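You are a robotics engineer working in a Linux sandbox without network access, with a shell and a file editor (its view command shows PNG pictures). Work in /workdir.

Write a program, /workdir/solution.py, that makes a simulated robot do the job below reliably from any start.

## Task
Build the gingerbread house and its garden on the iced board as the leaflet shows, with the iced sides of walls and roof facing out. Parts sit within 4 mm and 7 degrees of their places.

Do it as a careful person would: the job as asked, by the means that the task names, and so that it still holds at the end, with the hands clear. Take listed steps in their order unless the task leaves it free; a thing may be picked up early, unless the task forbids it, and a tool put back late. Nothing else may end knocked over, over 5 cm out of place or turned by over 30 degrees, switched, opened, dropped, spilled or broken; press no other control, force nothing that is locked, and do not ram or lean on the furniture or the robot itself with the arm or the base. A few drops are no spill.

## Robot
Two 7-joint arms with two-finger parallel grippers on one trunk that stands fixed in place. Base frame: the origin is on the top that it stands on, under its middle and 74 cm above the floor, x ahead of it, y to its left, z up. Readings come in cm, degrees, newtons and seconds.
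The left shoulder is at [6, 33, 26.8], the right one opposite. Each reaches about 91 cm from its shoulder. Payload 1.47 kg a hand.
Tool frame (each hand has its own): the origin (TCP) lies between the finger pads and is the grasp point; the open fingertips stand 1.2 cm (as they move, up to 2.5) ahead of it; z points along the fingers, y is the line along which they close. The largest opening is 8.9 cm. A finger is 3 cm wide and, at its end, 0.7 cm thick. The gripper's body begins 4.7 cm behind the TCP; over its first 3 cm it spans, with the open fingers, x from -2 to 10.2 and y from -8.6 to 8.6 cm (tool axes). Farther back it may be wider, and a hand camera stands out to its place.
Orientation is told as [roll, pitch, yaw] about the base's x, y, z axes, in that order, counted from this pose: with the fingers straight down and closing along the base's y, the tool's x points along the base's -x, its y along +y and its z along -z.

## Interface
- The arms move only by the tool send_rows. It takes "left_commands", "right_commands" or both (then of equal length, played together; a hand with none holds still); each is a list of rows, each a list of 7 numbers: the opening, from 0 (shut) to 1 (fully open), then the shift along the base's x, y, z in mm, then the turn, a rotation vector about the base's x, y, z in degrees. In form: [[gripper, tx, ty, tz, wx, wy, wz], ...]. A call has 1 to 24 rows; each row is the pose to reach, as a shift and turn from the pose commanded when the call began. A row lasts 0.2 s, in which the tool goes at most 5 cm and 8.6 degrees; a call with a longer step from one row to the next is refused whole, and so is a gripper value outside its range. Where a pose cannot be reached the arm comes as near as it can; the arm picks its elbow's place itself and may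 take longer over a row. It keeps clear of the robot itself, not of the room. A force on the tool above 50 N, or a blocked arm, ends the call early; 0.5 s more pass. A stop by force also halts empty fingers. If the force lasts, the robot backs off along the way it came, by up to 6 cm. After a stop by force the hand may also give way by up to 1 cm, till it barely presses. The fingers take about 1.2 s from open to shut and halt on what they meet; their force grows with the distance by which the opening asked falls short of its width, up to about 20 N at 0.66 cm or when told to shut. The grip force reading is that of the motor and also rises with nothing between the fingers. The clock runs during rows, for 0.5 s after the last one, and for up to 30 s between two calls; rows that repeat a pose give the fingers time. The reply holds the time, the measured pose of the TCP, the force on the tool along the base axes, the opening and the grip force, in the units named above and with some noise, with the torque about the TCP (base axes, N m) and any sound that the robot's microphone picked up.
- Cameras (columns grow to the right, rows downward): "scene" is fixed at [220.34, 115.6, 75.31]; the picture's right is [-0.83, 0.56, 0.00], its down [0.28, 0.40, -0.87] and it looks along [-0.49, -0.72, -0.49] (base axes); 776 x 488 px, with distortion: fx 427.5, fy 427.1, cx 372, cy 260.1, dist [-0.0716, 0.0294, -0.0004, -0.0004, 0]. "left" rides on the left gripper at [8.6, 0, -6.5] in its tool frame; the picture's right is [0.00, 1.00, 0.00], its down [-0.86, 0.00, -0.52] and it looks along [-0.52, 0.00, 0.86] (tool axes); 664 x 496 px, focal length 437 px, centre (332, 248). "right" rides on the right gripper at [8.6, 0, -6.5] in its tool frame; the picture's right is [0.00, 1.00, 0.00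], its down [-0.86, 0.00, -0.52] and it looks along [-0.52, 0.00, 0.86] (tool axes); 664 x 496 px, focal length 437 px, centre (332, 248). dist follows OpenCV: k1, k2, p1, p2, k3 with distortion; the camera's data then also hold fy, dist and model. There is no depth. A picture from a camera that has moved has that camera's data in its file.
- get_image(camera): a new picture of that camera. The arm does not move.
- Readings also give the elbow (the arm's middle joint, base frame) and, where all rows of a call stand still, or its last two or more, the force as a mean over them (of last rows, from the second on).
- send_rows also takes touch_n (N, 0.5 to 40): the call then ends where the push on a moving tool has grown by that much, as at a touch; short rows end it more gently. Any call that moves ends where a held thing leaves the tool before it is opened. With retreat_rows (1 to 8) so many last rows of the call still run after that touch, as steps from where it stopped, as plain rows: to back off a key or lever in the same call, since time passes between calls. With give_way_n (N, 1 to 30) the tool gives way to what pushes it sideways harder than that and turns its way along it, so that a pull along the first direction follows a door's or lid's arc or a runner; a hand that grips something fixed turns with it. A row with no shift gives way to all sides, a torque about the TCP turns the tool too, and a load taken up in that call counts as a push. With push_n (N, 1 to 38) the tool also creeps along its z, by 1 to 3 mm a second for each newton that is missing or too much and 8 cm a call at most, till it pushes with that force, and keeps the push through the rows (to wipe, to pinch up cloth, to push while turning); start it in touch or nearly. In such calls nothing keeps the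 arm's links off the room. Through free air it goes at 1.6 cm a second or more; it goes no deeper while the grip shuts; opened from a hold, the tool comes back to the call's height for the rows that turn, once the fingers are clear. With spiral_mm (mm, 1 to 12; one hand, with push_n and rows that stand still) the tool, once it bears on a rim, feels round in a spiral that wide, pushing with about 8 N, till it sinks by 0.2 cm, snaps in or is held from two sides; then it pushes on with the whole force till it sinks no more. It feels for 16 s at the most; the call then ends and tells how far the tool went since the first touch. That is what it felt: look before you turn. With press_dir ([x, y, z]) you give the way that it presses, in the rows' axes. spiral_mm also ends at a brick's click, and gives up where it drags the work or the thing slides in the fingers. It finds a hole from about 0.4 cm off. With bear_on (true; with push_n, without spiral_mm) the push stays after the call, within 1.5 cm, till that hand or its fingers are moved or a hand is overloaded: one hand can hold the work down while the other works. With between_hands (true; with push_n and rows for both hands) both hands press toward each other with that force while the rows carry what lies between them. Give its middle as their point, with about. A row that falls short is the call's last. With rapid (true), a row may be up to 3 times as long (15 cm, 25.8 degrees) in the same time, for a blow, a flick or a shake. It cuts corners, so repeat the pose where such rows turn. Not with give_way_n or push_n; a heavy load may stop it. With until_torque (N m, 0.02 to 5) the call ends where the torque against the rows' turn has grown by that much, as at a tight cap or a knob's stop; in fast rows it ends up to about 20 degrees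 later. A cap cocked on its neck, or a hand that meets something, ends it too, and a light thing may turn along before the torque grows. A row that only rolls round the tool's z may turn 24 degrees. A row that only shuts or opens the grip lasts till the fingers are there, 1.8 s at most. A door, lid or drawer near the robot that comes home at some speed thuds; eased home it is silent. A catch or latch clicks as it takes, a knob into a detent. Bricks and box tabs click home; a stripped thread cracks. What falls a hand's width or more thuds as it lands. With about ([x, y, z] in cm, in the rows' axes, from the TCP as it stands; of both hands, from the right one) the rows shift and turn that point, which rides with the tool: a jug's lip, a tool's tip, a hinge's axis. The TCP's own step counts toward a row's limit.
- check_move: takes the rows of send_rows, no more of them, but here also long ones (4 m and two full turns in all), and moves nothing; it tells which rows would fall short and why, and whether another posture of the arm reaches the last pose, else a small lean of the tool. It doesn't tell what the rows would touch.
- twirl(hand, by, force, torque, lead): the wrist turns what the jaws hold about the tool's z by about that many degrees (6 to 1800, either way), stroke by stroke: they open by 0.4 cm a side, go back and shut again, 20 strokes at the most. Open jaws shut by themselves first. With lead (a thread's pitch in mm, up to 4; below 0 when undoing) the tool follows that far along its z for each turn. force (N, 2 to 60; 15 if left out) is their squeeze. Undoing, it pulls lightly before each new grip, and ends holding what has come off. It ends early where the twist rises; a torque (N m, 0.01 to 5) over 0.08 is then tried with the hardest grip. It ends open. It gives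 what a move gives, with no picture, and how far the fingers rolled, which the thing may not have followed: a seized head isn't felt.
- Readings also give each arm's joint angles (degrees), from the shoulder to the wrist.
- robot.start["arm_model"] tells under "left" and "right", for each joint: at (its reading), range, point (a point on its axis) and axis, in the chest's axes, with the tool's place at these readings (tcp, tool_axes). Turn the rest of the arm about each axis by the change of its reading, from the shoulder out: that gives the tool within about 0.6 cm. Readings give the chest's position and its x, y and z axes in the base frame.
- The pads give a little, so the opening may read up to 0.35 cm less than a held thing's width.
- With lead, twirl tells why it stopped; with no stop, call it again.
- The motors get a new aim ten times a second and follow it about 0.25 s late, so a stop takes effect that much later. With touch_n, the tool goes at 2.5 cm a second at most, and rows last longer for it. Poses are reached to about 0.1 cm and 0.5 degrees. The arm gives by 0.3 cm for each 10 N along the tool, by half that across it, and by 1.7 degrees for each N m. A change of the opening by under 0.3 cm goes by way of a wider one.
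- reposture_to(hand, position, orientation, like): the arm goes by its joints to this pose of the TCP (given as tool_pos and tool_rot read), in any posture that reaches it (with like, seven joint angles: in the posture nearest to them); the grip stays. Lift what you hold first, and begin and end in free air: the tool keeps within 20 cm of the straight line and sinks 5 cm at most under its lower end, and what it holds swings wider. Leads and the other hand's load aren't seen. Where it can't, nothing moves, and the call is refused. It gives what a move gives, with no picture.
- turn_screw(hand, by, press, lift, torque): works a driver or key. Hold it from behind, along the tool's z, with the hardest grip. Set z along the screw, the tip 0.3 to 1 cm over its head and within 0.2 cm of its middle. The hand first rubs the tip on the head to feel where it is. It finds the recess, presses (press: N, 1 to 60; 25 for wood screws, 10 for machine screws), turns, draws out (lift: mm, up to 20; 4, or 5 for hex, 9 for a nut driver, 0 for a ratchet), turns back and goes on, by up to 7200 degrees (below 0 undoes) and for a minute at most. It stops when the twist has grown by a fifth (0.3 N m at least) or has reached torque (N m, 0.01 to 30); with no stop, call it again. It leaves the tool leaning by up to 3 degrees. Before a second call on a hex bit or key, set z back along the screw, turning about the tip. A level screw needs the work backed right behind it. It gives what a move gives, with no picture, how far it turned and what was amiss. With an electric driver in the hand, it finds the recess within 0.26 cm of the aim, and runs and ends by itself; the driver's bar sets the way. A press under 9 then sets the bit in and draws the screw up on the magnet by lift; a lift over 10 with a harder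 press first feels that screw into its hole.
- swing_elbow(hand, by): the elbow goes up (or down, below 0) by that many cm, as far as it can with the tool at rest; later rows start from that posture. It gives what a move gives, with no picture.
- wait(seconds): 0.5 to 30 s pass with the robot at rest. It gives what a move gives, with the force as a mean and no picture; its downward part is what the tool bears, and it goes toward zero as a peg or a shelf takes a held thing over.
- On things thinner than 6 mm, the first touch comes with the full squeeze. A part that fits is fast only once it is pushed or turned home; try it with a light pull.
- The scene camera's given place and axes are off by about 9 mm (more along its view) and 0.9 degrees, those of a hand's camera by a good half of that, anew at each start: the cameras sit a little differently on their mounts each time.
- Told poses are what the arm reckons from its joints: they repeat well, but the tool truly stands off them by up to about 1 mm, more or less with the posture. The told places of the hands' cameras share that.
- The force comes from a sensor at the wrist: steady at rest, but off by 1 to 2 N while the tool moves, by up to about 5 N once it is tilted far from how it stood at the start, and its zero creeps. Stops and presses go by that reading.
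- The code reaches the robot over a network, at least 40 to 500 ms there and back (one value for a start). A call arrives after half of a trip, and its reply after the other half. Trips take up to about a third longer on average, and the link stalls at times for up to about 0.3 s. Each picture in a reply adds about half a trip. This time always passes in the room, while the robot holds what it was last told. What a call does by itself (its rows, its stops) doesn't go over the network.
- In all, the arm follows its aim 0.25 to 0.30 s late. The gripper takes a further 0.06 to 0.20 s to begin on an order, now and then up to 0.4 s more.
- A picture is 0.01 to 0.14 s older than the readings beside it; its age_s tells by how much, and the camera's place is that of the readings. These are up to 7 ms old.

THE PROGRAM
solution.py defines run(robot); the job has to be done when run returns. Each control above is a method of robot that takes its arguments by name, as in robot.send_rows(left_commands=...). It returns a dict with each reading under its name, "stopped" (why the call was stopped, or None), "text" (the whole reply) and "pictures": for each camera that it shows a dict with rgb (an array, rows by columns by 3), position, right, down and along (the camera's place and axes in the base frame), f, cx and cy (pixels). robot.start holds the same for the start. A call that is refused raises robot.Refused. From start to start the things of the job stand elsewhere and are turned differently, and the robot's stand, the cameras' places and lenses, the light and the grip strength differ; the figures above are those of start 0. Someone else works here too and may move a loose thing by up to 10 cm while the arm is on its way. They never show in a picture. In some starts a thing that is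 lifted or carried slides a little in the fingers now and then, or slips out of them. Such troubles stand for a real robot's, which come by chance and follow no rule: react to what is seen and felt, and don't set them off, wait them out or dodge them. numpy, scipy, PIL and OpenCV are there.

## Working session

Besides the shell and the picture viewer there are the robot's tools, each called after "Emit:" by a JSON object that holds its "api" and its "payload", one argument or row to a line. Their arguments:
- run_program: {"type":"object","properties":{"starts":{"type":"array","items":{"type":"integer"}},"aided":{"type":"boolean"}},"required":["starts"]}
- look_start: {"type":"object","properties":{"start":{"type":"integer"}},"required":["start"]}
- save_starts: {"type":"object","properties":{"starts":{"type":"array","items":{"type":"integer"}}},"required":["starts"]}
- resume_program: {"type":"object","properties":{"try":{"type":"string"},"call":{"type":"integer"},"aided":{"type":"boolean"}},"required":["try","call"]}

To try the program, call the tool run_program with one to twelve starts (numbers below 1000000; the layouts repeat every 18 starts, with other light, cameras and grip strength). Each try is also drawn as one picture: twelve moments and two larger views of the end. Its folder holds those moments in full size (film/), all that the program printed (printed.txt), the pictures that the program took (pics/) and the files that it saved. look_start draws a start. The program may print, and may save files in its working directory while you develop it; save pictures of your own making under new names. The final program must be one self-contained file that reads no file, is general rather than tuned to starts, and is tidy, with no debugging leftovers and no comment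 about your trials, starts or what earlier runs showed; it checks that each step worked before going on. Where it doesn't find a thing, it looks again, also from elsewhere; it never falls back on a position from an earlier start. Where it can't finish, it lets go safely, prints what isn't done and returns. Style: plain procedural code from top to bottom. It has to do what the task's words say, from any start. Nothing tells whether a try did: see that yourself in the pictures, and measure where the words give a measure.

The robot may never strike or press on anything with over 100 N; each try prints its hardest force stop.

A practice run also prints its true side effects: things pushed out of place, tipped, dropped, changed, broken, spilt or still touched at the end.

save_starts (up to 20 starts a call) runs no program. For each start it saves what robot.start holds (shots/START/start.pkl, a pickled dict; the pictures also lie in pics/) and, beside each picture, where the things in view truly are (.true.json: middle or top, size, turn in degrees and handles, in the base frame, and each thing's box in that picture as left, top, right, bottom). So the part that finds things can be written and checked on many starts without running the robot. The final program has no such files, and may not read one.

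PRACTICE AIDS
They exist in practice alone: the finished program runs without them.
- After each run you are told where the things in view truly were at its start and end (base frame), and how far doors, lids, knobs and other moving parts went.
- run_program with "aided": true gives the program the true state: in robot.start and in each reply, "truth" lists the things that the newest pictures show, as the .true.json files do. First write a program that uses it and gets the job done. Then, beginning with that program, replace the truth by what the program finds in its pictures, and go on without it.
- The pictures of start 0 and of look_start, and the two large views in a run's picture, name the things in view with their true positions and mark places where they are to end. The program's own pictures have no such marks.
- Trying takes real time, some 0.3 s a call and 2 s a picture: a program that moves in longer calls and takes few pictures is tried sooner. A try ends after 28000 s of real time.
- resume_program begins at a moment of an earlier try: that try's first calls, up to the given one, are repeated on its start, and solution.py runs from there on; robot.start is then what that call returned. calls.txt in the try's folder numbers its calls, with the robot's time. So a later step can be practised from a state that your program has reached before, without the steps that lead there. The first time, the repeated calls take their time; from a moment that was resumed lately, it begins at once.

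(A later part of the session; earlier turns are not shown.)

```bash
cd /workdir && cat src/c_vision.py
```

```text
# ---------------------------------------------------------------- pictures

@lru_cache(maxsize=None)
def hand_shape(gap):
    return shape(dark=finger_pieces(gap) + HAND_BODY[:2])


def take_picture(job, arm):
    picture = job.robot.get_image(camera=arm.hand)["pictures"][arm.hand]
    told = told_camera(picture)
    hands = [SimpleNamespace(shape=hand_shape(round(one.gap, 1)), base=None, local=where(one)) for one in job.arms]
    view = SimpleNamespace(arm=arm, told=told, eye=told @ arm.mount_error, hands=hands,
                           rgb=np.asarray(picture["rgb"], np.float32), focal=picture["f"],
                           centre=np.array([picture["cx"], picture["cy"]]) - 0.5)
    note_background(job, view)
    return view


def note_background(job, view):
    """Marks where a view shows known things, and where it shows the board's white icing."""
    view.covered, view.maps = silhouettes(view, job.things, 4), {}
    view.icing = silhouettes(view, [thing for thing in job.things if thing.kind == "board"], 2)


def project(view, points, eye=None):
    """The pixels at which points of the base frame show."""
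    eye = view.eye if eye is None else eye
    seen = (points - eye[:3, 3]) @ eye[:3, :3]
    return seen[..., :2] / np.maximum(seen[..., 2:], 0.5) * view.focal + view.centre


def on_plane(view, pixel, height):
    ray = view.eye[:3, :3] @ np.r_[(pixel - view.centre) / view.focal, 1]
    return view.eye[:3, 3] + ray * (height - view.eye[2, 3]) / min(ray[2], -0.05)


def sample(image, pixels):
    """The values of an image at a grid of pixels; zero outside."""
    return cv2.remap(image, np.asarray(pixels, np.float32), None, cv2.INTER_LINEAR)


def in_picture(view, pixels, margin=0):
    return ((pixels >= margin) & (pixels <= np.array(view.rgb.shape[1::-1]) - 1 - margin)).all(-1)


def blur(image, sigma):
    return cv2.GaussianBlur(image, (0, 0), sigma)


def morph(image, operation, size, outline=cv2.MORPH_RECT):
    return cv2.morphologyEx(image, operation, cv2.getStructuringElement(outline, (int(size) | 1,) * 2))


def ramp(values, zero, one):
    return np.clip((values - zero) / (one - zero), 0, 1)


def silhouettes(view, things, widened=0):
    """A mask of the pixels that the things cover."""
    mask = np.zeros(view.rgb.shape[:2], np.uint8)
    for thing in things:
        for piece in thing.shape.pieces:
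            corners = carry(where(thing), piece.corners)
            if ((corners - view.eye[:3, 3]) @ view.eye[:3, 2]).min() > 1:
                cv2.fillConvexPoly(mask, cv2.convexHull(project(view, corners).round().astype(np.int32)), 1)
    return morph(mask, cv2.MORPH_DILATE, 2 * widened) > 0


def hidden(eye, points, things, margin=0.0):
    """Which points can't be seen from the eye because one of the things is in the way."""
    result = np.zeros(len(points), bool)
    for thing in things:
        to_thing = inverse(where(thing))
        starts, end = carry(to_thing, points), point_of(to_thing, eye[:3, 3])
        for piece in thing.shape.pieces:
            outside = starts @ piece.planes[:, :3].T + piece.planes[:, 3] - margin
            rate = (end - starts) @ piece.planes[:, :3].T + 1e-9
            enters = np.where(rate < 0, -outside / rate, 0).max(1)
            leaves = np.where(rate > 0, -outside / rate, 1).min(1)
            result |= np.maximum(enters, 0.005) < leaves
    return result


def table_light(light, bare, size):
    """How light the bare table is round each pixel."""
    level = np.median(light[bare]) if bare.mean() > 0.01 else 5.1
    bare, window = np.float32(bare & (light > level - 0.25)), (int(size), int(size))
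    return level + cv2.blur(np.minimum(light - level, 0.2) * bare, window) / (cv2.blur(bare, window) + 0.05)


def colour_map(view, colour):
    """For each pixel, from 0 to 1, how much it looks like one of the kit's colours."""
    if not view.maps:
        red, green, blue = np.moveaxis(np.log(blur(view.rgb, 0.8) + 8), 2, 0)
        light = (red + green + blue) / 3
        grey = (np.abs(red - green) < 0.15) & (np.abs(green - blue) < 0.15) & (light > 4.6)
        cast = [np.median(tint[grey]) if grey.mean() > 0.03 else 0 for tint in (red - green, green - blue)]
        reddish, yellowish = red - green - cast[0], green - blue - cast[1]
        plain, lit = ramp(np.hypot(reddish, yellowish), 0.35, 0.15), ramp(np.maximum(red, green), 3.4, 3.8)
        per_cm = view.focal * -min(view.eye[2, 2], -0.5) / max(view.eye[2, 3] - 2, 12)
        bright = ramp(light - table_light(light, grey & ~view.covered, 9 * per_cm), 0.08, 0.22) * plain
        bright[view.icing] *= 0.45
        stripes = ramp(reddish - 2 * np.abs(yellowish), 0.04, 0.16) * ramp(red, 4.6, 5.0)
        paper = morph(blue, cv2.MORPH_CLOSE, 5 * per_cm)
        baked = ramp(reddish + 0.15 * (red - 5), 0.35, 0.47) * ramp(yellowish - 0.4 * reddish, 0.0, 0.15)
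        view.maps.update(
            brown=baked * ramp(reddish, 0.95, 0.75), orange=baked * ramp(red, 4.5, 4.8),
            white=np.maximum(bright, 0.4 * plain * ramp(light, 4.5, 4.8)),
            wood=ramp(np.abs(reddish) + np.abs(yellowish), 0.2, 0.55) * lit,
            green=ramp(-reddish, 0.05, 0.35) * lit,
            red=ramp(reddish - 0.5 * np.abs(yellowish), 0.2, 0.4) * ramp(yellowish, -0.3, -0.1) * ramp(red, 3.9, 4.3),
            purple=ramp(-yellowish, 0.0, 0.4) * ramp(reddish, 0.1, 0.3) * lit,
            stripes=stripes, ink=ramp(paper - blue, 0.3, 1.1) * ramp(paper, 4.7, 5.1),
            candy=np.maximum(bright, np.where(view.icing, *(morph(stripes, cv2.MORPH_CLOSE, size * per_cm)
                                                            for size in (1.4, 0.5)))))
    return view.maps[colour].astype(np.float32, copy=False)


# ---------------------------------------------------------------- fitting shapes to pictures

def edges_near(view, points, normals, inside, reach):
    """Looks along each normal for the place where the map `inside` falls off.

    Gives a mask of the points for which there is one, and the pixels of the edges.
    """
    steps = np.arange(-reach - 3, reach + 3.01, 0.5)
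    start, rows = project(view, points), np.arange(len(points))
    lines = start[:, None] + normals[:, None] * steps[:, None]
    values = cv2.blur(sample(inside, lines), (3, 1))
    fall = values[:, :-12] + values[:, 3:-9] - values[:, 9:-3] - values[:, 12:]
    rough = np.argmax(fall * (1 - 0.5 * (steps[6:-6] / reach) ** 2), axis=1)
    change = np.linalg.norm(np.gradient(cv2.GaussianBlur(sample(view.rgb, lines), (9, 1), 1.5), axis=1), axis=2)
    peak = rough + 2 + np.argmax(change[rows[:, None], rough[:, None] + np.arange(2, 11)], axis=1)
    before, at, after = (change[rows, peak + k] for k in (-1, 0, 1))
    fine = steps[peak] + np.clip(0.25 * (after - before) / np.maximum(2 * at - before - after, 1e-3), -0.5, 0.5)
    found = (fall[rows, rough] > 0.6) & in_picture(view, lines).all(1)
    return found, start + normals * fine[:, None]


def outline(view, form, frame):
    """Points of a shape on its outline in a view, with outward normals in the picture and colours."""
    points, normals, colours = [np.zeros((0, 3))], [np.zeros((0, 2))], []
    for piece in form.pieces:
        pixels = project(view, carry(frame, piece.corners))
        order = cv2.convexHull(pixels.astype(np.float32), returnPoints=False)[:, 0]
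        order = np.r_[order, order[0]]
        sides = np.diff(pixels[order], axis=0)
        way = np.r_[0, np.cumsum(np.linalg.norm(sides, axis=1))]
        marks = np.arange(1, way[-1], max(3.5, way[-1] / 250))
        points.append(np.transpose([np.interp(marks, way, column) for column in piece.corners[order].T]))
        normals.append(unit(sides[np.searchsorted(way, marks) - 1][:, ::-1] * (1, -1)))
        colours += [piece.colour] * len(marks)
    points, normals = np.vstack(points), np.vstack(normals)
    beside = carry(frame, points) + 0.1 * normals @ view.eye[:3, :2].T
    beyond = beside + 20 * unit(beside - view.eye[:3, 3])
    colours, free = np.array(colours), ~hidden(view.eye, beside, [SimpleNamespace(shape=form, base=None, local=frame)])
    for colour in set(colours):
        alike = SimpleNamespace(pieces=[piece for piece in form.pieces if piece.colour == colour])
        free &= (colours != colour) | ~hidden(view.eye, beyond, [SimpleNamespace(shape=alike, base=None, local=frame)])
    return points[free], normals[free], colours[free]


def rims():
    """Points on the rims of the board's slots and holes, with their outward directions."""
    points, outward = [], []
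    for x, y, diameter in HOLES:
        points += list(ring(diameter / 2, DECK, 16) + (x, y, 0))
        outward += list(ring(1, count=16))
    for (x, y, *size), (across, along), side in product(SLOTS, ((X, Y), (Y, X)), (-1, 1)):
        half = np.r_[size, 0] / 2
        for way in np.linspace(0.22 - half @ along, half @ along - 0.22, int(3 + 2 * half @ along)):
            points.append((x, y, DECK) + side * across * half + way * along)
            outward.append(side * across)
    return np.array(points), np.array(outward)


RIMS = rims()


def edge_marks(job, view, thing, frame, reach):
    """The edges of a thing that a view shows near where they would be at this pose."""
    if thing.kind == "board":
        points, outward = RIMS
        along = project(view, carry(frame, points + 0.01 * np.cross(outward, Z))) - project(view, carry(frame, points))
        normals, colours = unit(along[:, ::-1] * (1, -1)), np.full(len(points), "ink")
    else:
        points, normals, colours = outline(view, thing.shape, frame)
    placed = carry(frame, points)
    visible = in_picture(view, project(view, placed), reach + 3)
    visible[visible] = ~hidden(view.eye, placed[visible], things_but(job, thing), 0.12)
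    visible[visible] = ~hidden(view.eye, placed[visible], view.hands, 0.12)
    found, pixels = np.zeros(len(points), bool), np.zeros((len(points), 2))
    for colour in set(colours[visible]):
        these = visible & (colours == colour)
        found[these], pixels[these] = edges_near(view, placed[these], normals[these], colour_map(view, colour), reach)
    return SimpleNamespace(view=view, points=placed[found], pixels=pixels[found], normals=normals[found],
                           sought=visible.sum())


def misses(marks, motion=np.eye(4), eye=None):
    """By how many pixels the model's edges, after a motion, lie outside the ones that were seen."""
    return ((project(marks.view, carry(motion, marks.points), eye) - marks.pixels) * marks.normals).sum(1)


def agreement(all_marks, within=1.8):
    """The share of the edges in sight that lie where the model has them."""
    agreeing = sum((np.abs(misses(marks)) < within).sum() for marks in all_marks)
    return agreeing / max(sum(marks.sought for marks in all_marks), 15)


def fit(job, views, thing, leeway, reaches=(8, 5, 3), riders=(), axes=np.eye(3)):
    """Moves the record of a thing onto its edges in the views, and tells how well they agree.

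    The leeway is how far it may be off along and about the given axes. Riders move with it.
    """
    start = where(thing)

    def all_marks(reach):
        return [edge_marks(job, view, one, where(one), reach) for view in views for one in (thing, *riders)]

    def moved(x):
        change = x[:6] * leeway
        return nudged(start, np.r_[axes @ change[:3], axes @ change[3:]], thing.shape.middle)

    def residuals(x, seen, undo):
        return np.concatenate([misses(marks, moved(x) @ undo) + 0.15 * x[6] for marks in seen])

    x = np.zeros(7)
    for reach in reaches:
        x = solve(residuals, x, reach / 4, all_marks(reach), inverse(where(thing)))
        note_pose(thing, moved(x), thing.base)
    return agreement(all_marks(3))


def solve(residuals, x, scale, *arguments):
    """Least squares that discounts outliers and holds each unknown to about one unit."""
    for _ in range(6):
        now = residuals(x, *arguments)
        slopes = np.transpose([(residuals(x + 1e-3 * step, *arguments) - now) / 1e-3 for step in np.eye(len(x))])
        weighted = slopes.T / (scale ** 2 + now ** 2)
        x = x - np.linalg.solve(weighted @ slopes + np.eye(len(x)), weighted @ now + x)
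    return x


def evidence(job, views, part):
    """For each view and colour of a part: from -1 to 1, how much each pixel speaks for the part being there."""
    maps = []
    for view in views:
        others = [thing for thing in things_but(job, part) if thing.kind not in DECKS]
        free = ~silhouettes(view, others + view.hands, 3)
        for colour in sorted(set(part.shape.facets.colours)):
            filled = morph(colour_map(view, colour), cv2.MORPH_CLOSE, 5)
            maps.append((view, colour, np.float32((2 * filled - 1) * free)))
    return maps


def likeness(maps, form, frames):
    """For many poses of a shape: how much of its colours the views show where it would be."""
    facet, scores = form.facets, 0.0
    for view, colour, image in maps:
        these = facet.colours == colour
        points = carry(frames, facet.points[these])
        normals = facet.normals[these] @ np.swapaxes(frames[:, :3, :3], 1, 2)
        facing = np.maximum((unit(view.eye[:3, 3] - points) * normals).sum(2), 0)
        scores += (sample(image, project(view, points)) * facing).sum(1)
    return 4 * scores / len(facet.points) / len(maps) * len(set(facet.colours))


def search(maps, form, guesses, leeway, axes=np.eye(3), keep=4):
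    """The likeliest poses of a shape, best first, by refining the best guesses in ever smaller steps."""
    guesses, random, found = np.array(guesses), np.random.default_rng(0), []
    scores = np.concatenate([likeness(maps, form, some) for some in np.array_split(guesses, len(guesses) // 300 + 1)])
    for _ in range(min(keep, len(guesses))):
        best = guesses[np.argmax(scores)]
        scores[(guesses[:, :3, :3] * best[:3, :3]).sum((1, 2)) > 2.6] -= 1
        for scale in 0.8 ** np.arange(12):
            changes = random.normal(size=(50, 6)) * leeway * scale
            changes[0] = 0
            changes = np.c_[changes[:, :3] @ axes.T, changes[:, 3:] @ axes.T]
            tried = likeness(maps, form, nudged(best, changes, form.middle))
            best = nudged(best, changes[np.argsort(-tried)[:4]].mean(0), form.middle)
        found.append((likeness(maps, form, best[None])[0], best))
    return sorted(found, key=lambda entry: -entry[0])


def calibrate(job, arm, views):
    """Finds how a hand's camera really sits, from views of the board with the wrist turned."""
    start_board, start_error = where(job.board), arm.mount_error

    def unpack(x):
        return (nudged(start_board, x[:6] * (1, 1, 0.01, 0.02, 0.02, 3)),
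                start_error @ nudged(np.eye(4), x[6:12] * (0.5, 0.5, 0.5, 1, 1, 1)))

    def residuals(x, seen, undo):
        board, error = unpack(x)
        return np.concatenate([misses(marks, board @ back, marks.view.told @ error) + 0.3 * x[12]
                               for marks, back in zip(seen, undo)])

    seen, undo = [], []
    for view in views:
        job.board.local = locate([view], board_pattern(), start_board)[1]
        if fit(job, [view], job.board, (1, 1, 0.5, 1, 1, 3), (6, 4, 3)) > 0.5:
            seen.append(edge_marks(job, view, job.board, job.board.local, 3))
            undo.append(inverse(job.board.local))
    job.board.local = start_board
    if len(seen) < 3:
        return False
    x = np.zeros(13)
    for scale in (10, 1):
        x = solve(residuals, x, scale, seen, undo)
    job.board.local, arm.mount_error = unpack(x)
    return np.median(np.abs(residuals(x, seen, undo))) < 0.7


# ---------------------------------------------------------------- finding the large things

PLAN_CORNER, PLAN_SIZE, PLAN_SCALE = np.array([-20, -100]), (120, 200), 2.5


def plan_view(views, colour, height):
    """A colour's map as seen from straight above at a height: rows along x, columns along y."""
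    cells = np.indices((np.array(PLAN_SIZE) * PLAN_SCALE).astype(int)).transpose(1, 2, 0) / PLAN_SCALE + PLAN_CORNER
    points = np.dstack([cells, np.full(cells.shape[:2], height)])
    total, weight = 0.0, 1e-3
    for view in views:
        pixels, free = project(view, points), np.float32(~silhouettes(view, view.hands, 25))
        total = total + sample(blur(colour_map(view, colour), 1.5) * free, pixels)
        weight = weight + sample(free, pixels)
    return total / weight


def locate(views, pattern, near=None):
    """The score and the pose on the table at which a pattern matches the views best.

    A pattern is a list of layers: a colour, a height, spots that have the colour, spots that don't.
    """
    plans = [blur(plan_view(views, colour, height), 0.8) for colour, height, _, _ in pattern]
    radius = int(max(np.linalg.norm(np.r_[have, lack], axis=1).max() for _, _, have, lack in pattern) * PLAN_SCALE) + 2
    yaws = np.arange(0, 360, 4) if near is None else angle_about(Z, X, near[:3, 0]) + np.arange(-4, 5, 2)
    best = (-np.inf, None)
    for yaw in yaws:
        score = 0.0
        for plan, (_, _, have, lack) in zip(plans, pattern):
            kernel = np.zeros((2 * radius + 1,) * 2, np.float32)
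            for spots, sign in ((have, 1), (lack, -1)):
                cells = np.round(spots @ spin(Z, yaw)[:2, :2].T * PLAN_SCALE).astype(int) + radius
                np.add.at(kernel, tuple(cells.T), sign / len(spots) / len(pattern))
            score = score + cv2.filter2D(plan, -1, kernel, borderType=cv2.BORDER_CONSTANT)
        if score.max() > best[0]:
            cell = np.array(np.unravel_index(score.argmax(), score.shape))
            best = (score.max(), shift(*(cell / PLAN_SCALE + PLAN_CORNER)) @ turn(Z, yaw))
    return best


def patch(x, y, width, depth, spacing=0.4):
    return np.array(list(product(np.linspace(x - width / 2, x + width / 2, int(width / spacing) + 2),
                                 np.linspace(y - depth / 2, y + depth / 2, int(depth / spacing) + 2))))


def surround(x, y, width, depth, by):
    spots = patch(0, 0, width + 2 * by, depth + 2 * by)
    return spots[(np.abs(spots) > (width / 2, depth / 2)).any(1)] + (x, y)


def board_pattern():
    cuts = SLOTS + [(x, y, 0.85 * diameter, 0.85 * diameter) for x, y, diameter in HOLES]
    return [("ink", DECK, np.vstack([patch(x, y, w - 0.3, d - 0.3) for x, y, w, d in cuts]),
             np.vstack([surround(x, y, w + 1, d + 1, 1.2) for x, y, w, d in cuts]))]


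def rack_pattern(kind):
    width, depth, _ = SHAPES[kind].high - SHAPES[kind].low
    packed = [(SHAPES[part], x, y) for part, x, y, _ in PACKED[kind]]
    layers = [("wood", DECK, surround(0, 0, width - 6, depth - 6, 2.7), surround(0, 0, width + 1, depth + 1, 1.5))]
    for colour in sorted({form.pieces[0].colour for form, _, _ in packed} & {"brown", "green", "purple"}):
        cuts = [(x, y, form.high[0], form.high[1]) for form, x, y in packed if form.pieces[0].colour == colour]
        layers.append((colour, 3.2, np.vstack([patch(*cut) for cut in cuts]), patch(0, 0, width, depth, 1.0)))
    return layers


def leaflet_pattern():
    """The title and the rows of drawings, by their height on the sheet, their middles and their width."""
    rows = [(4.5, (-16.2, -2.5, 11.9), 2.5), (13.5, (-16, 0, 8.2, 16.2), 2.0), (22, (-7.3, 0.3, 8, 16), 2.0),
            (28.4, (-14, -6, 2, 7), 6.0)]
    layers = []
    for height, middles, width in rows:
        _, y, z = point_of(LEAFLET_SHEET, (0, 0, height))
        blanks = (14, 17, 19) if height > 27 else (-10, 5.5, 18.5) if height < 9 else (-20.3, -12, -4, 4, 12)
        layers.append(("ink", z, np.vstack([patch(x, y, width, 0.5) for x in middles]),
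                       np.vstack([patch(x, y, 0.8, 1.0) for x in blanks])))
    return layers




PATTERNS = {"leaflet": (leaflet_pattern(), 0.27), "board": (board_pattern(), 0.2),
            "house rack": (rack_pattern("house rack"), 0.45), "garden rack": (rack_pattern("garden rack"), 0.5)}
```

```bash
cd /workdir && cat src/d_finding.py src/e_planning.py
```

```text
# ---------------------------------------------------------------- looking

SURVEY_SPOTS = [[(50, -42), (45, -10), (22, -8), (48, 15), (48, 46), (24, 52), (16, 12)],
                [(60, 55), (30, 32), (60, 20), (60, -15), (28, -28), (35, -55)]]
NOWHERE = shift(40, 30, -50)    # the record of a part that has not been found


def arms_by_nearness(job, spot):
    return sorted(job.arms, key=lambda arm: np.linalg.norm(arm.points[0, :2] - spot[:2]))


def look_at(job, arm, spot, distances, slants, worth=lambda eye: 0.0):
    """Takes a picture of a spot from a side that is worth it and easy to reach; None if there is none."""
    options = []
    for (rank, distance), slant, yaw in product(enumerate(distances), slants, range(0, 360, 30)):
        eye = turn(Z, yaw) @ turn(Y, 31 - slant) @ DOWN @ arm.mount
        eye[:3, 3] = spot - distance * eye[:3, 2]
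        options.append((rank + abs(slant - slants[0]) / 12 - worth(eye), eye @ inverse(arm.mount)))
    reachable = []
    for cost, tool in sorted(options, key=lambda option: option[0]):
        posture = best_posture(job, arm, tool, arm.posture) if len(reachable) < 8 else None
        if posture is not None and moving_clearance(job, arm, [posture]) > 1.6:
            effort = awkwardness(arm, posture)[0] / 2 + np.abs(posture - arm.posture).max() / 100
            reachable.append((cost + effort, posture))
    for _, posture in sorted(reachable, key=lambda option: option[0]):
        if travel(job, arm, posture):
            return take_picture(job, arm)
    return None


def look_alone(job, spot, *how):
    """The same with whichever arm can do it, while the other one keeps out of the way."""
    for arm in arms_by_nearness(job, spot):
        park(job, other_arm(job, arm))
        view = look_at(job, arm, spot, *how)
        if view is not None:
            return view
    return None


def look_round(job, spots, slants=(0, 15, 31)):
    views = [look_alone(job, np.r_[spot, 0], (52,), slants) for spot in spots]
    return [view for view in views if view is not None]


def share_in_sight(job, eye, part, hands=()):
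    points = carry(where(part), part.shape.facets.points[::6])
    return 1 - hidden(eye, points, [*things_but(job, part), *hands]).mean()


def in_slot(part):
    """Whether a flat part stands in a slot of a rack or of the board, which fixes its pose there."""
    return getattr(part.base, "kind", None) in DECKS and part.shape.high[1] < 0.4


def fit_deck(job, views, deck):
    riders = [part for part in things_on(job, deck) if in_slot(part) and deck.kind in PACKED]
    return fit(job, views, deck, (0.3, 0.3, 0.08, 0.05, 0.05, 0.7), riders=riders)


def align(job, view, deck):
    """Corrects where a view was taken from, so that it agrees with the record of the board or of a rack."""
    known = deck.local
    fit_deck(job, [view], deck)
    view.eye, deck.local = known @ inverse(deck.local) @ view.eye, known


def note_large_things(job, views, kinds):
    """Records those of the large things that the views show. True if they show all."""
    for kind in kinds:
        pattern, least = PATTERNS[kind]
        score, frame = locate(views, pattern)
        if score > least and kind in job.large:
            job.large[kind].local = frame
        elif score > least:
            job.large[kind] = add_thing(job, kind, frame)
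    for arm in job.arms if "leaflet" in job.large else []:
        arm.swing = free_swing(job, arm)
    return all(kind in job.large for kind in kinds)


def roll_and_look(job, arm, angles):
    return [take_picture(job, arm) for angle in angles if travel(job, arm, np.r_[arm.posture[:6], angle])]


def calibrate_over_board(job, arm, survey_views):
    park(job, other_arm(job, arm))
    middle, views = middle_of(job.board) * (1, 1, 0), [view for view in survey_views if view.arm is arm]
    for drawn_in, height in product((0, 4, 8, 12), (19, 24)):
        spot = middle + height * Z + drawn_in * unit((arm.points[0] - middle) * (1, 1, 0))
        postures = [best_posture(job, arm, pose(spot) @ turn(Z, yaw) @ DOWN) for yaw in range(0, 360, 90)]
        postures = sorted((q for q in postures if q is not None), key=lambda q: q[6])
        if postures and travel(job, arm, postures[0]):
            views += roll_and_look(job, arm, (-110, 0, 110))
            if calibrate(job, arm, views):
                return True
    return False


def survey(job):
    """Finds the leaflet, the board and the racks, and calibrates the cameras. Gives the views, or None."""
    views = []
    for arm in job.arms:
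        glide(job, arm, shift(z=max(0, 35 - where(arm)[2, 3])) @ where(arm), step=4)
        eyes = {roll: tool_at(arm, np.r_[arm.posture[:6], roll]) @ arm.mount for roll in range(-160, 161, 20)}
        views += roll_and_look(job, arm, [max(eyes, key=lambda roll: point_of(inverse(eyes[roll]), 15 * X)[2])])
    note_large_things(job, views, ["leaflet"])
    for spots in SURVEY_SPOTS:
        views += look_round(job, spots)
        if note_large_things(job, views, PATTERNS):
            break
    if not all(kind in job.large for kind in DECKS):
        return None
    job.board = job.large["board"]
    if not all(calibrate_over_board(job, arm, views) for arm in job.arms):
        return None
    for view in views:
        view.eye = view.told @ view.arm.mount_error
    for kind, parts in PACKED.items():
        rack = job.large[kind]
        for part, *spot in parts:
            add_thing(job, part, pose(spot), rack)
        fit(job, views, rack, (1.5, 1.5, 0.02, 0.01, 0.01, 3), (14, 8, 5, 3), things_on(job, rack))
    add_thing(job, "clutter", where(job.large["house rack"]))
    for view in views:
        note_background(job, view)
    return views


# ---------------------------------------------------------------- finding loose parts

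SIDES_UP = [np.eye(4), turn(X, 90), turn(X, -90), turn(Y, 90), turn(Y, -90), turn(X, 180)]


def ground(job, spot):
    """The height of the surface under a spot."""
    decks = [job.large[kind] for kind in DECKS]
    return DECK if clearance(np.array([[spot[0], spot[1], DECK / 2, 0]]), decks, table=False) < 0 else 0.0


def resting(job, form, spot, attitude):
    """The pose of a shape that rests in this attitude with its middle over a spot."""
    height = ground(job, spot) - carry(attitude, form.corners)[:, 2].min()
    return pose(np.r_[spot[:2] - point_of(attitude, form.middle)[:2], height]) @ attitude


def sightings(job, views, part):
    """Where the views show something like the part that nothing else accounts for: scores and poses."""
    form, found = part.shape, []
    colour = "stripes" if part.kind == "cane" else form.pieces[0].colour
    heights = [np.ptp(carry(side, form.corners)[:, 2]) for side in SIDES_UP]
    attitudes = [turn(Z, yaw) @ side for side, height in zip(SIDES_UP, heights) if height < 1.8 * min(heights)
                 for yaw in range(0, 360, 15)]
    offsets = pose(np.r_[[(0, 0, 0)], ring(1.3, count=6), ring(2.6, count=12)], np.tile(np.eye(3), (19, 1, 1)))
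    for view in views:
        maps = evidence(job, [view], part)
        mask = np.uint8((colour_map(view, colour) > 0.6) & (morph(np.abs(maps[0][2]), cv2.MORPH_ERODE, 5) > 0))
        _, _, stats, middles = cv2.connectedComponentsWithStats(morph(mask, cv2.MORPH_CLOSE, 15))
        for blob in np.argsort(-stats[1:, cv2.CC_STAT_AREA])[:8] + 1:
            spot = on_plane(view, middles[blob], 1 + ground(job, on_plane(view, middles[blob], 2)))
            if stats[blob, cv2.CC_STAT_AREA] >= 10 and -5 < spot[0] < 85 and abs(spot[1]) < 90:
                level = np.array([resting(job, form, spot, attitude) for attitude in attitudes])
                guesses = (offsets[:, None] @ level).reshape(-1, 4, 4)
                found += search(maps, form, guesses, (0.6, 0.6, 0.2, 3, 3, 10), keep=2)[:1]
    return sorted((entry for entry in found if entry[0] > 0.25), key=lambda entry: -entry[0])


def pin_down(job, views, part):
    """Finds the full pose of a part in views from different sides, near its record. True if it is there."""
    form, maps, rough = part.shape, evidence(job, views, part), middle_of(part)
    starts = [frame for _, frame in sightings(job, views, part)
              if np.linalg.norm(point_of(frame, form.middle) - rough) < 4]
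    tumbles = np.c_[np.zeros((600, 3)), Rotation.random(600, random_state=0).as_rotvec(degrees=True)]
    tumbles[0] = 0
    guesses = np.concatenate([nudged(start, tumbles, form.middle) for start in [where(part)] + starts[:3]])
    results = []
    for _, frame in search(maps, form, guesses, (0.7, 0.7, 0.7, 15, 15, 15), keep=8)[:3]:
        note_pose(part, frame, part.base)
        agreeing = fit(job, views, part, (0.4, 0.4, 0.4, 8, 8, 8), (6, 4, 3, 3))
        results.append((agreeing * likeness(maps, form, where(part)[None])[0], where(part)))
    score, frame = max(results, key=lambda result: result[0])
    note_pose(part, frame, part.base)
    settle(job, views, part)
    return score > 0.3


def settle(job, views, part):
    """Makes the record of a part exactly level if it lies nearly so."""
    frame, form = where(part), part.shape
    up = frame[:3, :3] @ np.round(frame[2, :3] * 0.6)
    tilt = np.cross(up, Z)
    level = resting(job, form, middle_of(part), pose(axes=Rotation.from_rotvec(tilt).as_matrix() @ frame[:3, :3]))
    if up[2] > 0.993 and close_to(frame, level, 0.4, 8, form.middle):
        note_pose(part, level, part.base)
        fit(job, views, part, (0.3, 0.3, 0.01, 0.05, 0.05, 5), (4, 3))


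def examine(job, part):
    """Looks at a loose part closely from two sides and records its pose. True if it is there."""
    views = []

    def worth(eye):
        spread = min([np.linalg.norm(eye[:3, 2] - view.eye[:3, 2]) for view in views] + [0.7])
        return 8 * share_in_sight(job, eye, part) + 12 * spread

    for _ in range(2):
        view = look_alone(job, middle_of(part), (25, 33, 42), (25, 12, 38), worth)
        if view is None:
            return False
        views.append(view)
    return pin_down(job, views, part)


def find(job, part, views):
    """Finds a loose part in the views or, failing that, by looking round again."""
    for spots in [[]] + SURVEY_SPOTS:
        views, tried = look_round(job, spots, (22, 10, 31)) if spots else views, []
        note_pose(part, NOWHERE, None)
        for _, frame in sightings(job, views, part):
            if len(tried) < 4 and not any(close_to(frame, other, 3, 180, part.shape.middle) for other in tried):
                tried.append(frame)
                note_pose(part, frame, None)
                part.lost = not examine(job, part)
                if not part.lost:
                    return
    note_pose(part, NOWHERE, None)
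    part.lost = True

# ---------------------------------------------------------------- planning a move

def either_way(frame, ways=2):
    return [frame @ turn(Z, yaw) for yaw in range(0, 360, 360 // ways)]


def place(name, kind, poses, lift=1.2, let_go=None, base="board"):
    """A place on the board: the poses that are right there, and those in which a part may be let go."""
    return SimpleNamespace(name=name, kind=kind, poses=poses, let_go=let_go or poses, lift=lift, base=base)


def roof_place(name, side):
    """The roof's lower edge rests in the gables' hooks; the ridge stays raised where a finger needs room."""
    seated = shift(0, 3.6, 11.8) @ turn(Z, 90 * side) @ turn(X, PITCH - 90) @ shift(0, -0.35, -7.75)
    raised_by = [seated @ shift(0, 0.35, 0.7 * np.sin(np.radians(angle))) @ turn(X, angle) @ shift(0, -0.35)
                 for angle in (1, 13)]
    return place(name, "roof", [seated], 1.2, raised_by)


def leaflet_steps():
    sides = (("left", -1), ("right", 1))
    return [
        place("gable with the window", "back gable", [shift(0, 7.75, SLOT_FLOOR) @ turn(Z, 180)]),
        *[place(f"{name} wall", "wall", [shift(4.65 * side, 3.6, SLOT_FLOOR) @ turn(Z, 90 * side)])
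          for name, side in sides],
        place("gable with the doorway", "front gable", [shift(0, -0.55, SLOT_FLOOR)]),
        place("door", "door", either_way(shift(1.8, -2.7, SLOT_FLOOR) @ turn(Z, 90))),
        *[roof_place(f"{name} roof", side) for name, side in sides],
        place("chimney", "chimney", either_way(shift(0, 3.6, 11.58))),
        *[place(f"{name} tree foot", "tree foot", either_way(shift(9.5 * side, -4.4, SLOT_FLOOR)))
          for name, side in sides],
        *[place(f"{name} tree tip", "tree tip", either_way(shift(9.5 * side, -4.4, 1.85) @ turn(Z, 90)), 4.75)
          for name, side in sides],
        *[place(f"{name} candy cane", "cane", [shift(10.2 * side, 5.6, SLOT_FLOOR) @ turn(Z, 90 - 90 * side)])
          for name, side in sides],
        *[place(f"gumdrop {k + 1}", colour + " gumdrop", either_way(shift(3.6 * k - 5.4, -7.7, SLOT_FLOOR), 6))
          for k, colour in enumerate(("orange", "purple", "purple", "orange"))],
    ]


def holds(closing, width, points, leans, depths, cost=0.0):
    """Ways to hold a part: the tool's pose in the part's frame, the width between the fingers and a cost.

    The fingers close along an axis, lean about it from straight above, and reach past a point by a depth.
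    Earlier entries of the lists are the better ones.
    """
    result = []
    for (a, point), (b, lean), (c, depth) in product(enumerate(points), enumerate(leans), enumerate(depths)):
        for angle, flip in product({lean, -lean}, (1, -1)):
            along = spin(closing, angle) @ -Z
            axes = np.transpose([np.cross(flip * closing, along), flip * closing, along])
            result.append(SimpleNamespace(tool=pose(point + (depth - fingertip(width)) * along, axes), width=width,
                                          cost=cost + 0.5 * (a + b + c)))
    return result


UPRIGHT = (0, 15, 30)
HOLDS = {
    "back gable": holds(Y, 0.7, [(0, 0, 10)], UPRIGHT, [2.0]),
    "front gable": holds(Y, 0.7, [(0, 0, 10)], UPRIGHT, [2.0]),
    "wall": holds(Y, 0.7, [(0, 0, 5.2)], UPRIGHT, [1.8]),
    "roof": holds(Y, 0.7, [(0, 0, 7.0)], UPRIGHT, [2.0, 1.3]),
    "door": holds(Y, 0.7, [(x, 0, 4.2) for x in (0, 0.6, -0.6)], UPRIGHT, [1.1]),
    "tree foot": holds(Y, 0.6, [(0, 0, 4.0)], UPRIGHT, [1.5]),
    "tree tip": holds(Y, 0.6, [(2.05, 0, 3.2), (-2.05, 0, 3.2)], [0], [1.5]),
    "chimney": holds(Y, 2.56, [(0, 0, 3.2)], (0, 20, 40, 60, 80), [1.2, 0.5])
    + holds(X, 3.76, [(0, 0, 3.2)], (0, 20, 40, 60, 80), [1.2, 0.5], 0.3),
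    "cane": holds(Y, 0.96, [(0.7, 0, 7.0)], UPRIGHT, [1.6])
    + holds(X, 0.96, [(0, 0, z) for z in (4.2, 3.4)], (90,), [0.38, 0.2])
    + holds(X, 0.96, [(0, 0, z) for z in (4.2, 3.4)], (75,), [0.0]),
}
HOLDS["purple gumdrop"] = HOLDS["orange gumdrop"] = [
    hold for closing in ring(1, count=12)[:6] for hold in holds(closing, 1.8, [(0, 0, 2)], [0], [0.6])]


def backed_off(tool, distance):
    return tool @ shift(z=-distance)


def room_for_hand(job, part, tool, width):
    """How wide the fingers can open round a part, and the room that the hand then has."""
    others = things_but(job, part)
    for extra in (1.4, 0.9, 0.5):
        balls = carry_balls(np.array([tool, backed_off(tool, 2.5)]), hand_balls(round(width + extra, 1)))
        room = clearance(balls, others, table=False, enough=0.6)
        if (balls[:, 2] - balls[:, 3]).min() < 0.03 or room < -0.5:
            return None, -1.0
        if room > 0.2:
            break
    return width + extra, room


def reach(job, arm, tools, near):
    """Postures in which an arm goes straight through the poses, or None."""
    postures = [best_posture(job, arm, tools[0], near, with_other=False)]
    for tool in tools[1:]:
        options = postures_for(arm, tool)
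        if postures[-1] is None or not len(options):
            return None
        changes = np.abs(options - postures[-1]).max(1)
        postures.append(options[np.argmin(changes)])
        if changes.min() > 30 or arm_clearance(job, arm, postures[-1:], with_other=False) < 0.7:
            return None
    return postures


def hover_height(job, part, target, least):
    """How far above its target a part hangs clear of everything."""
    for height in np.arange(least + 1, 13):
        if clearance(part_balls(part, shift(z=height) @ target), things_but(job, part)) > 0.9:
            break
    return height


def ways_to_take(job, part):
    """The holds that a part offers where it is, each with the fingers' opening and the room round them."""
    if in_hand(part):
        return [(SimpleNamespace(tool=inverse(part.local), width=part.base.held_width, cost=0.0), None, 0.6)]
    ways = [(hold, *room_for_hand(job, part, where(part) @ hold.tool, hold.width))
            for hold in HOLDS[part.kind] if (where(part) @ hold.tool)[2, 2] < -0.3]
    return [way for way in ways if way[2] > 0.03]


def plan_move(job, part, spot):
    """The best way for one hand to take a part and bring it to a place, or None."""
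    base, options = where(job.large[spot.base]), []
    strays = [thing for thing in things_but(job, part) if thing.kind in HOLDS and thing.place is None]
    targets = [(frame, hover_height(job, part, base @ frame, spot.lift)) for frame in spot.let_go
               if clearance(part_balls(part, base @ frame), strays, table=False) > 0.2]
    for (hold, gap, room), (target, hover) in product(ways_to_take(job, part), targets):
        release, room_there = room_for_hand(job, part, base @ target @ hold.tool, hold.width)
        cost = hold.cost + 3 * (1.2 - room - room_there) + min(apart(target, one)[1] for one in spot.poses) / 5
        if room_there > 0.03:
            options.append(dict(cost=cost, hold=hold, gap=gap, release=release, target=target, hover=hover))
    best, arms = None, [part.base] if in_hand(part) else job.arms
    for option, arm in product(sorted(options, key=lambda option: option["cost"]), arms):
        if best is not None and option["cost"] + 1 > best.total:
            break
        taking, placing = where(part) @ option["hold"].tool, base @ option["target"] @ option["hold"].tool
        first = [arm.posture] * 2 if in_hand(part) else reach(job, arm, [backed_off(taking, 6), taking], arm.posture)
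        last = first and reach(job, arm, [shift(z=option["hover"] + 3) @ placing, placing], first[0])
        if last:
            total = option["cost"] + awkwardness(arm, [first[1], last[1]]).sum() / 2
            if best is None or total < best.total:
                best = SimpleNamespace(**option, total=total, arm=arm, part=part, spot=spot, first=first, last=last)
    return best
```

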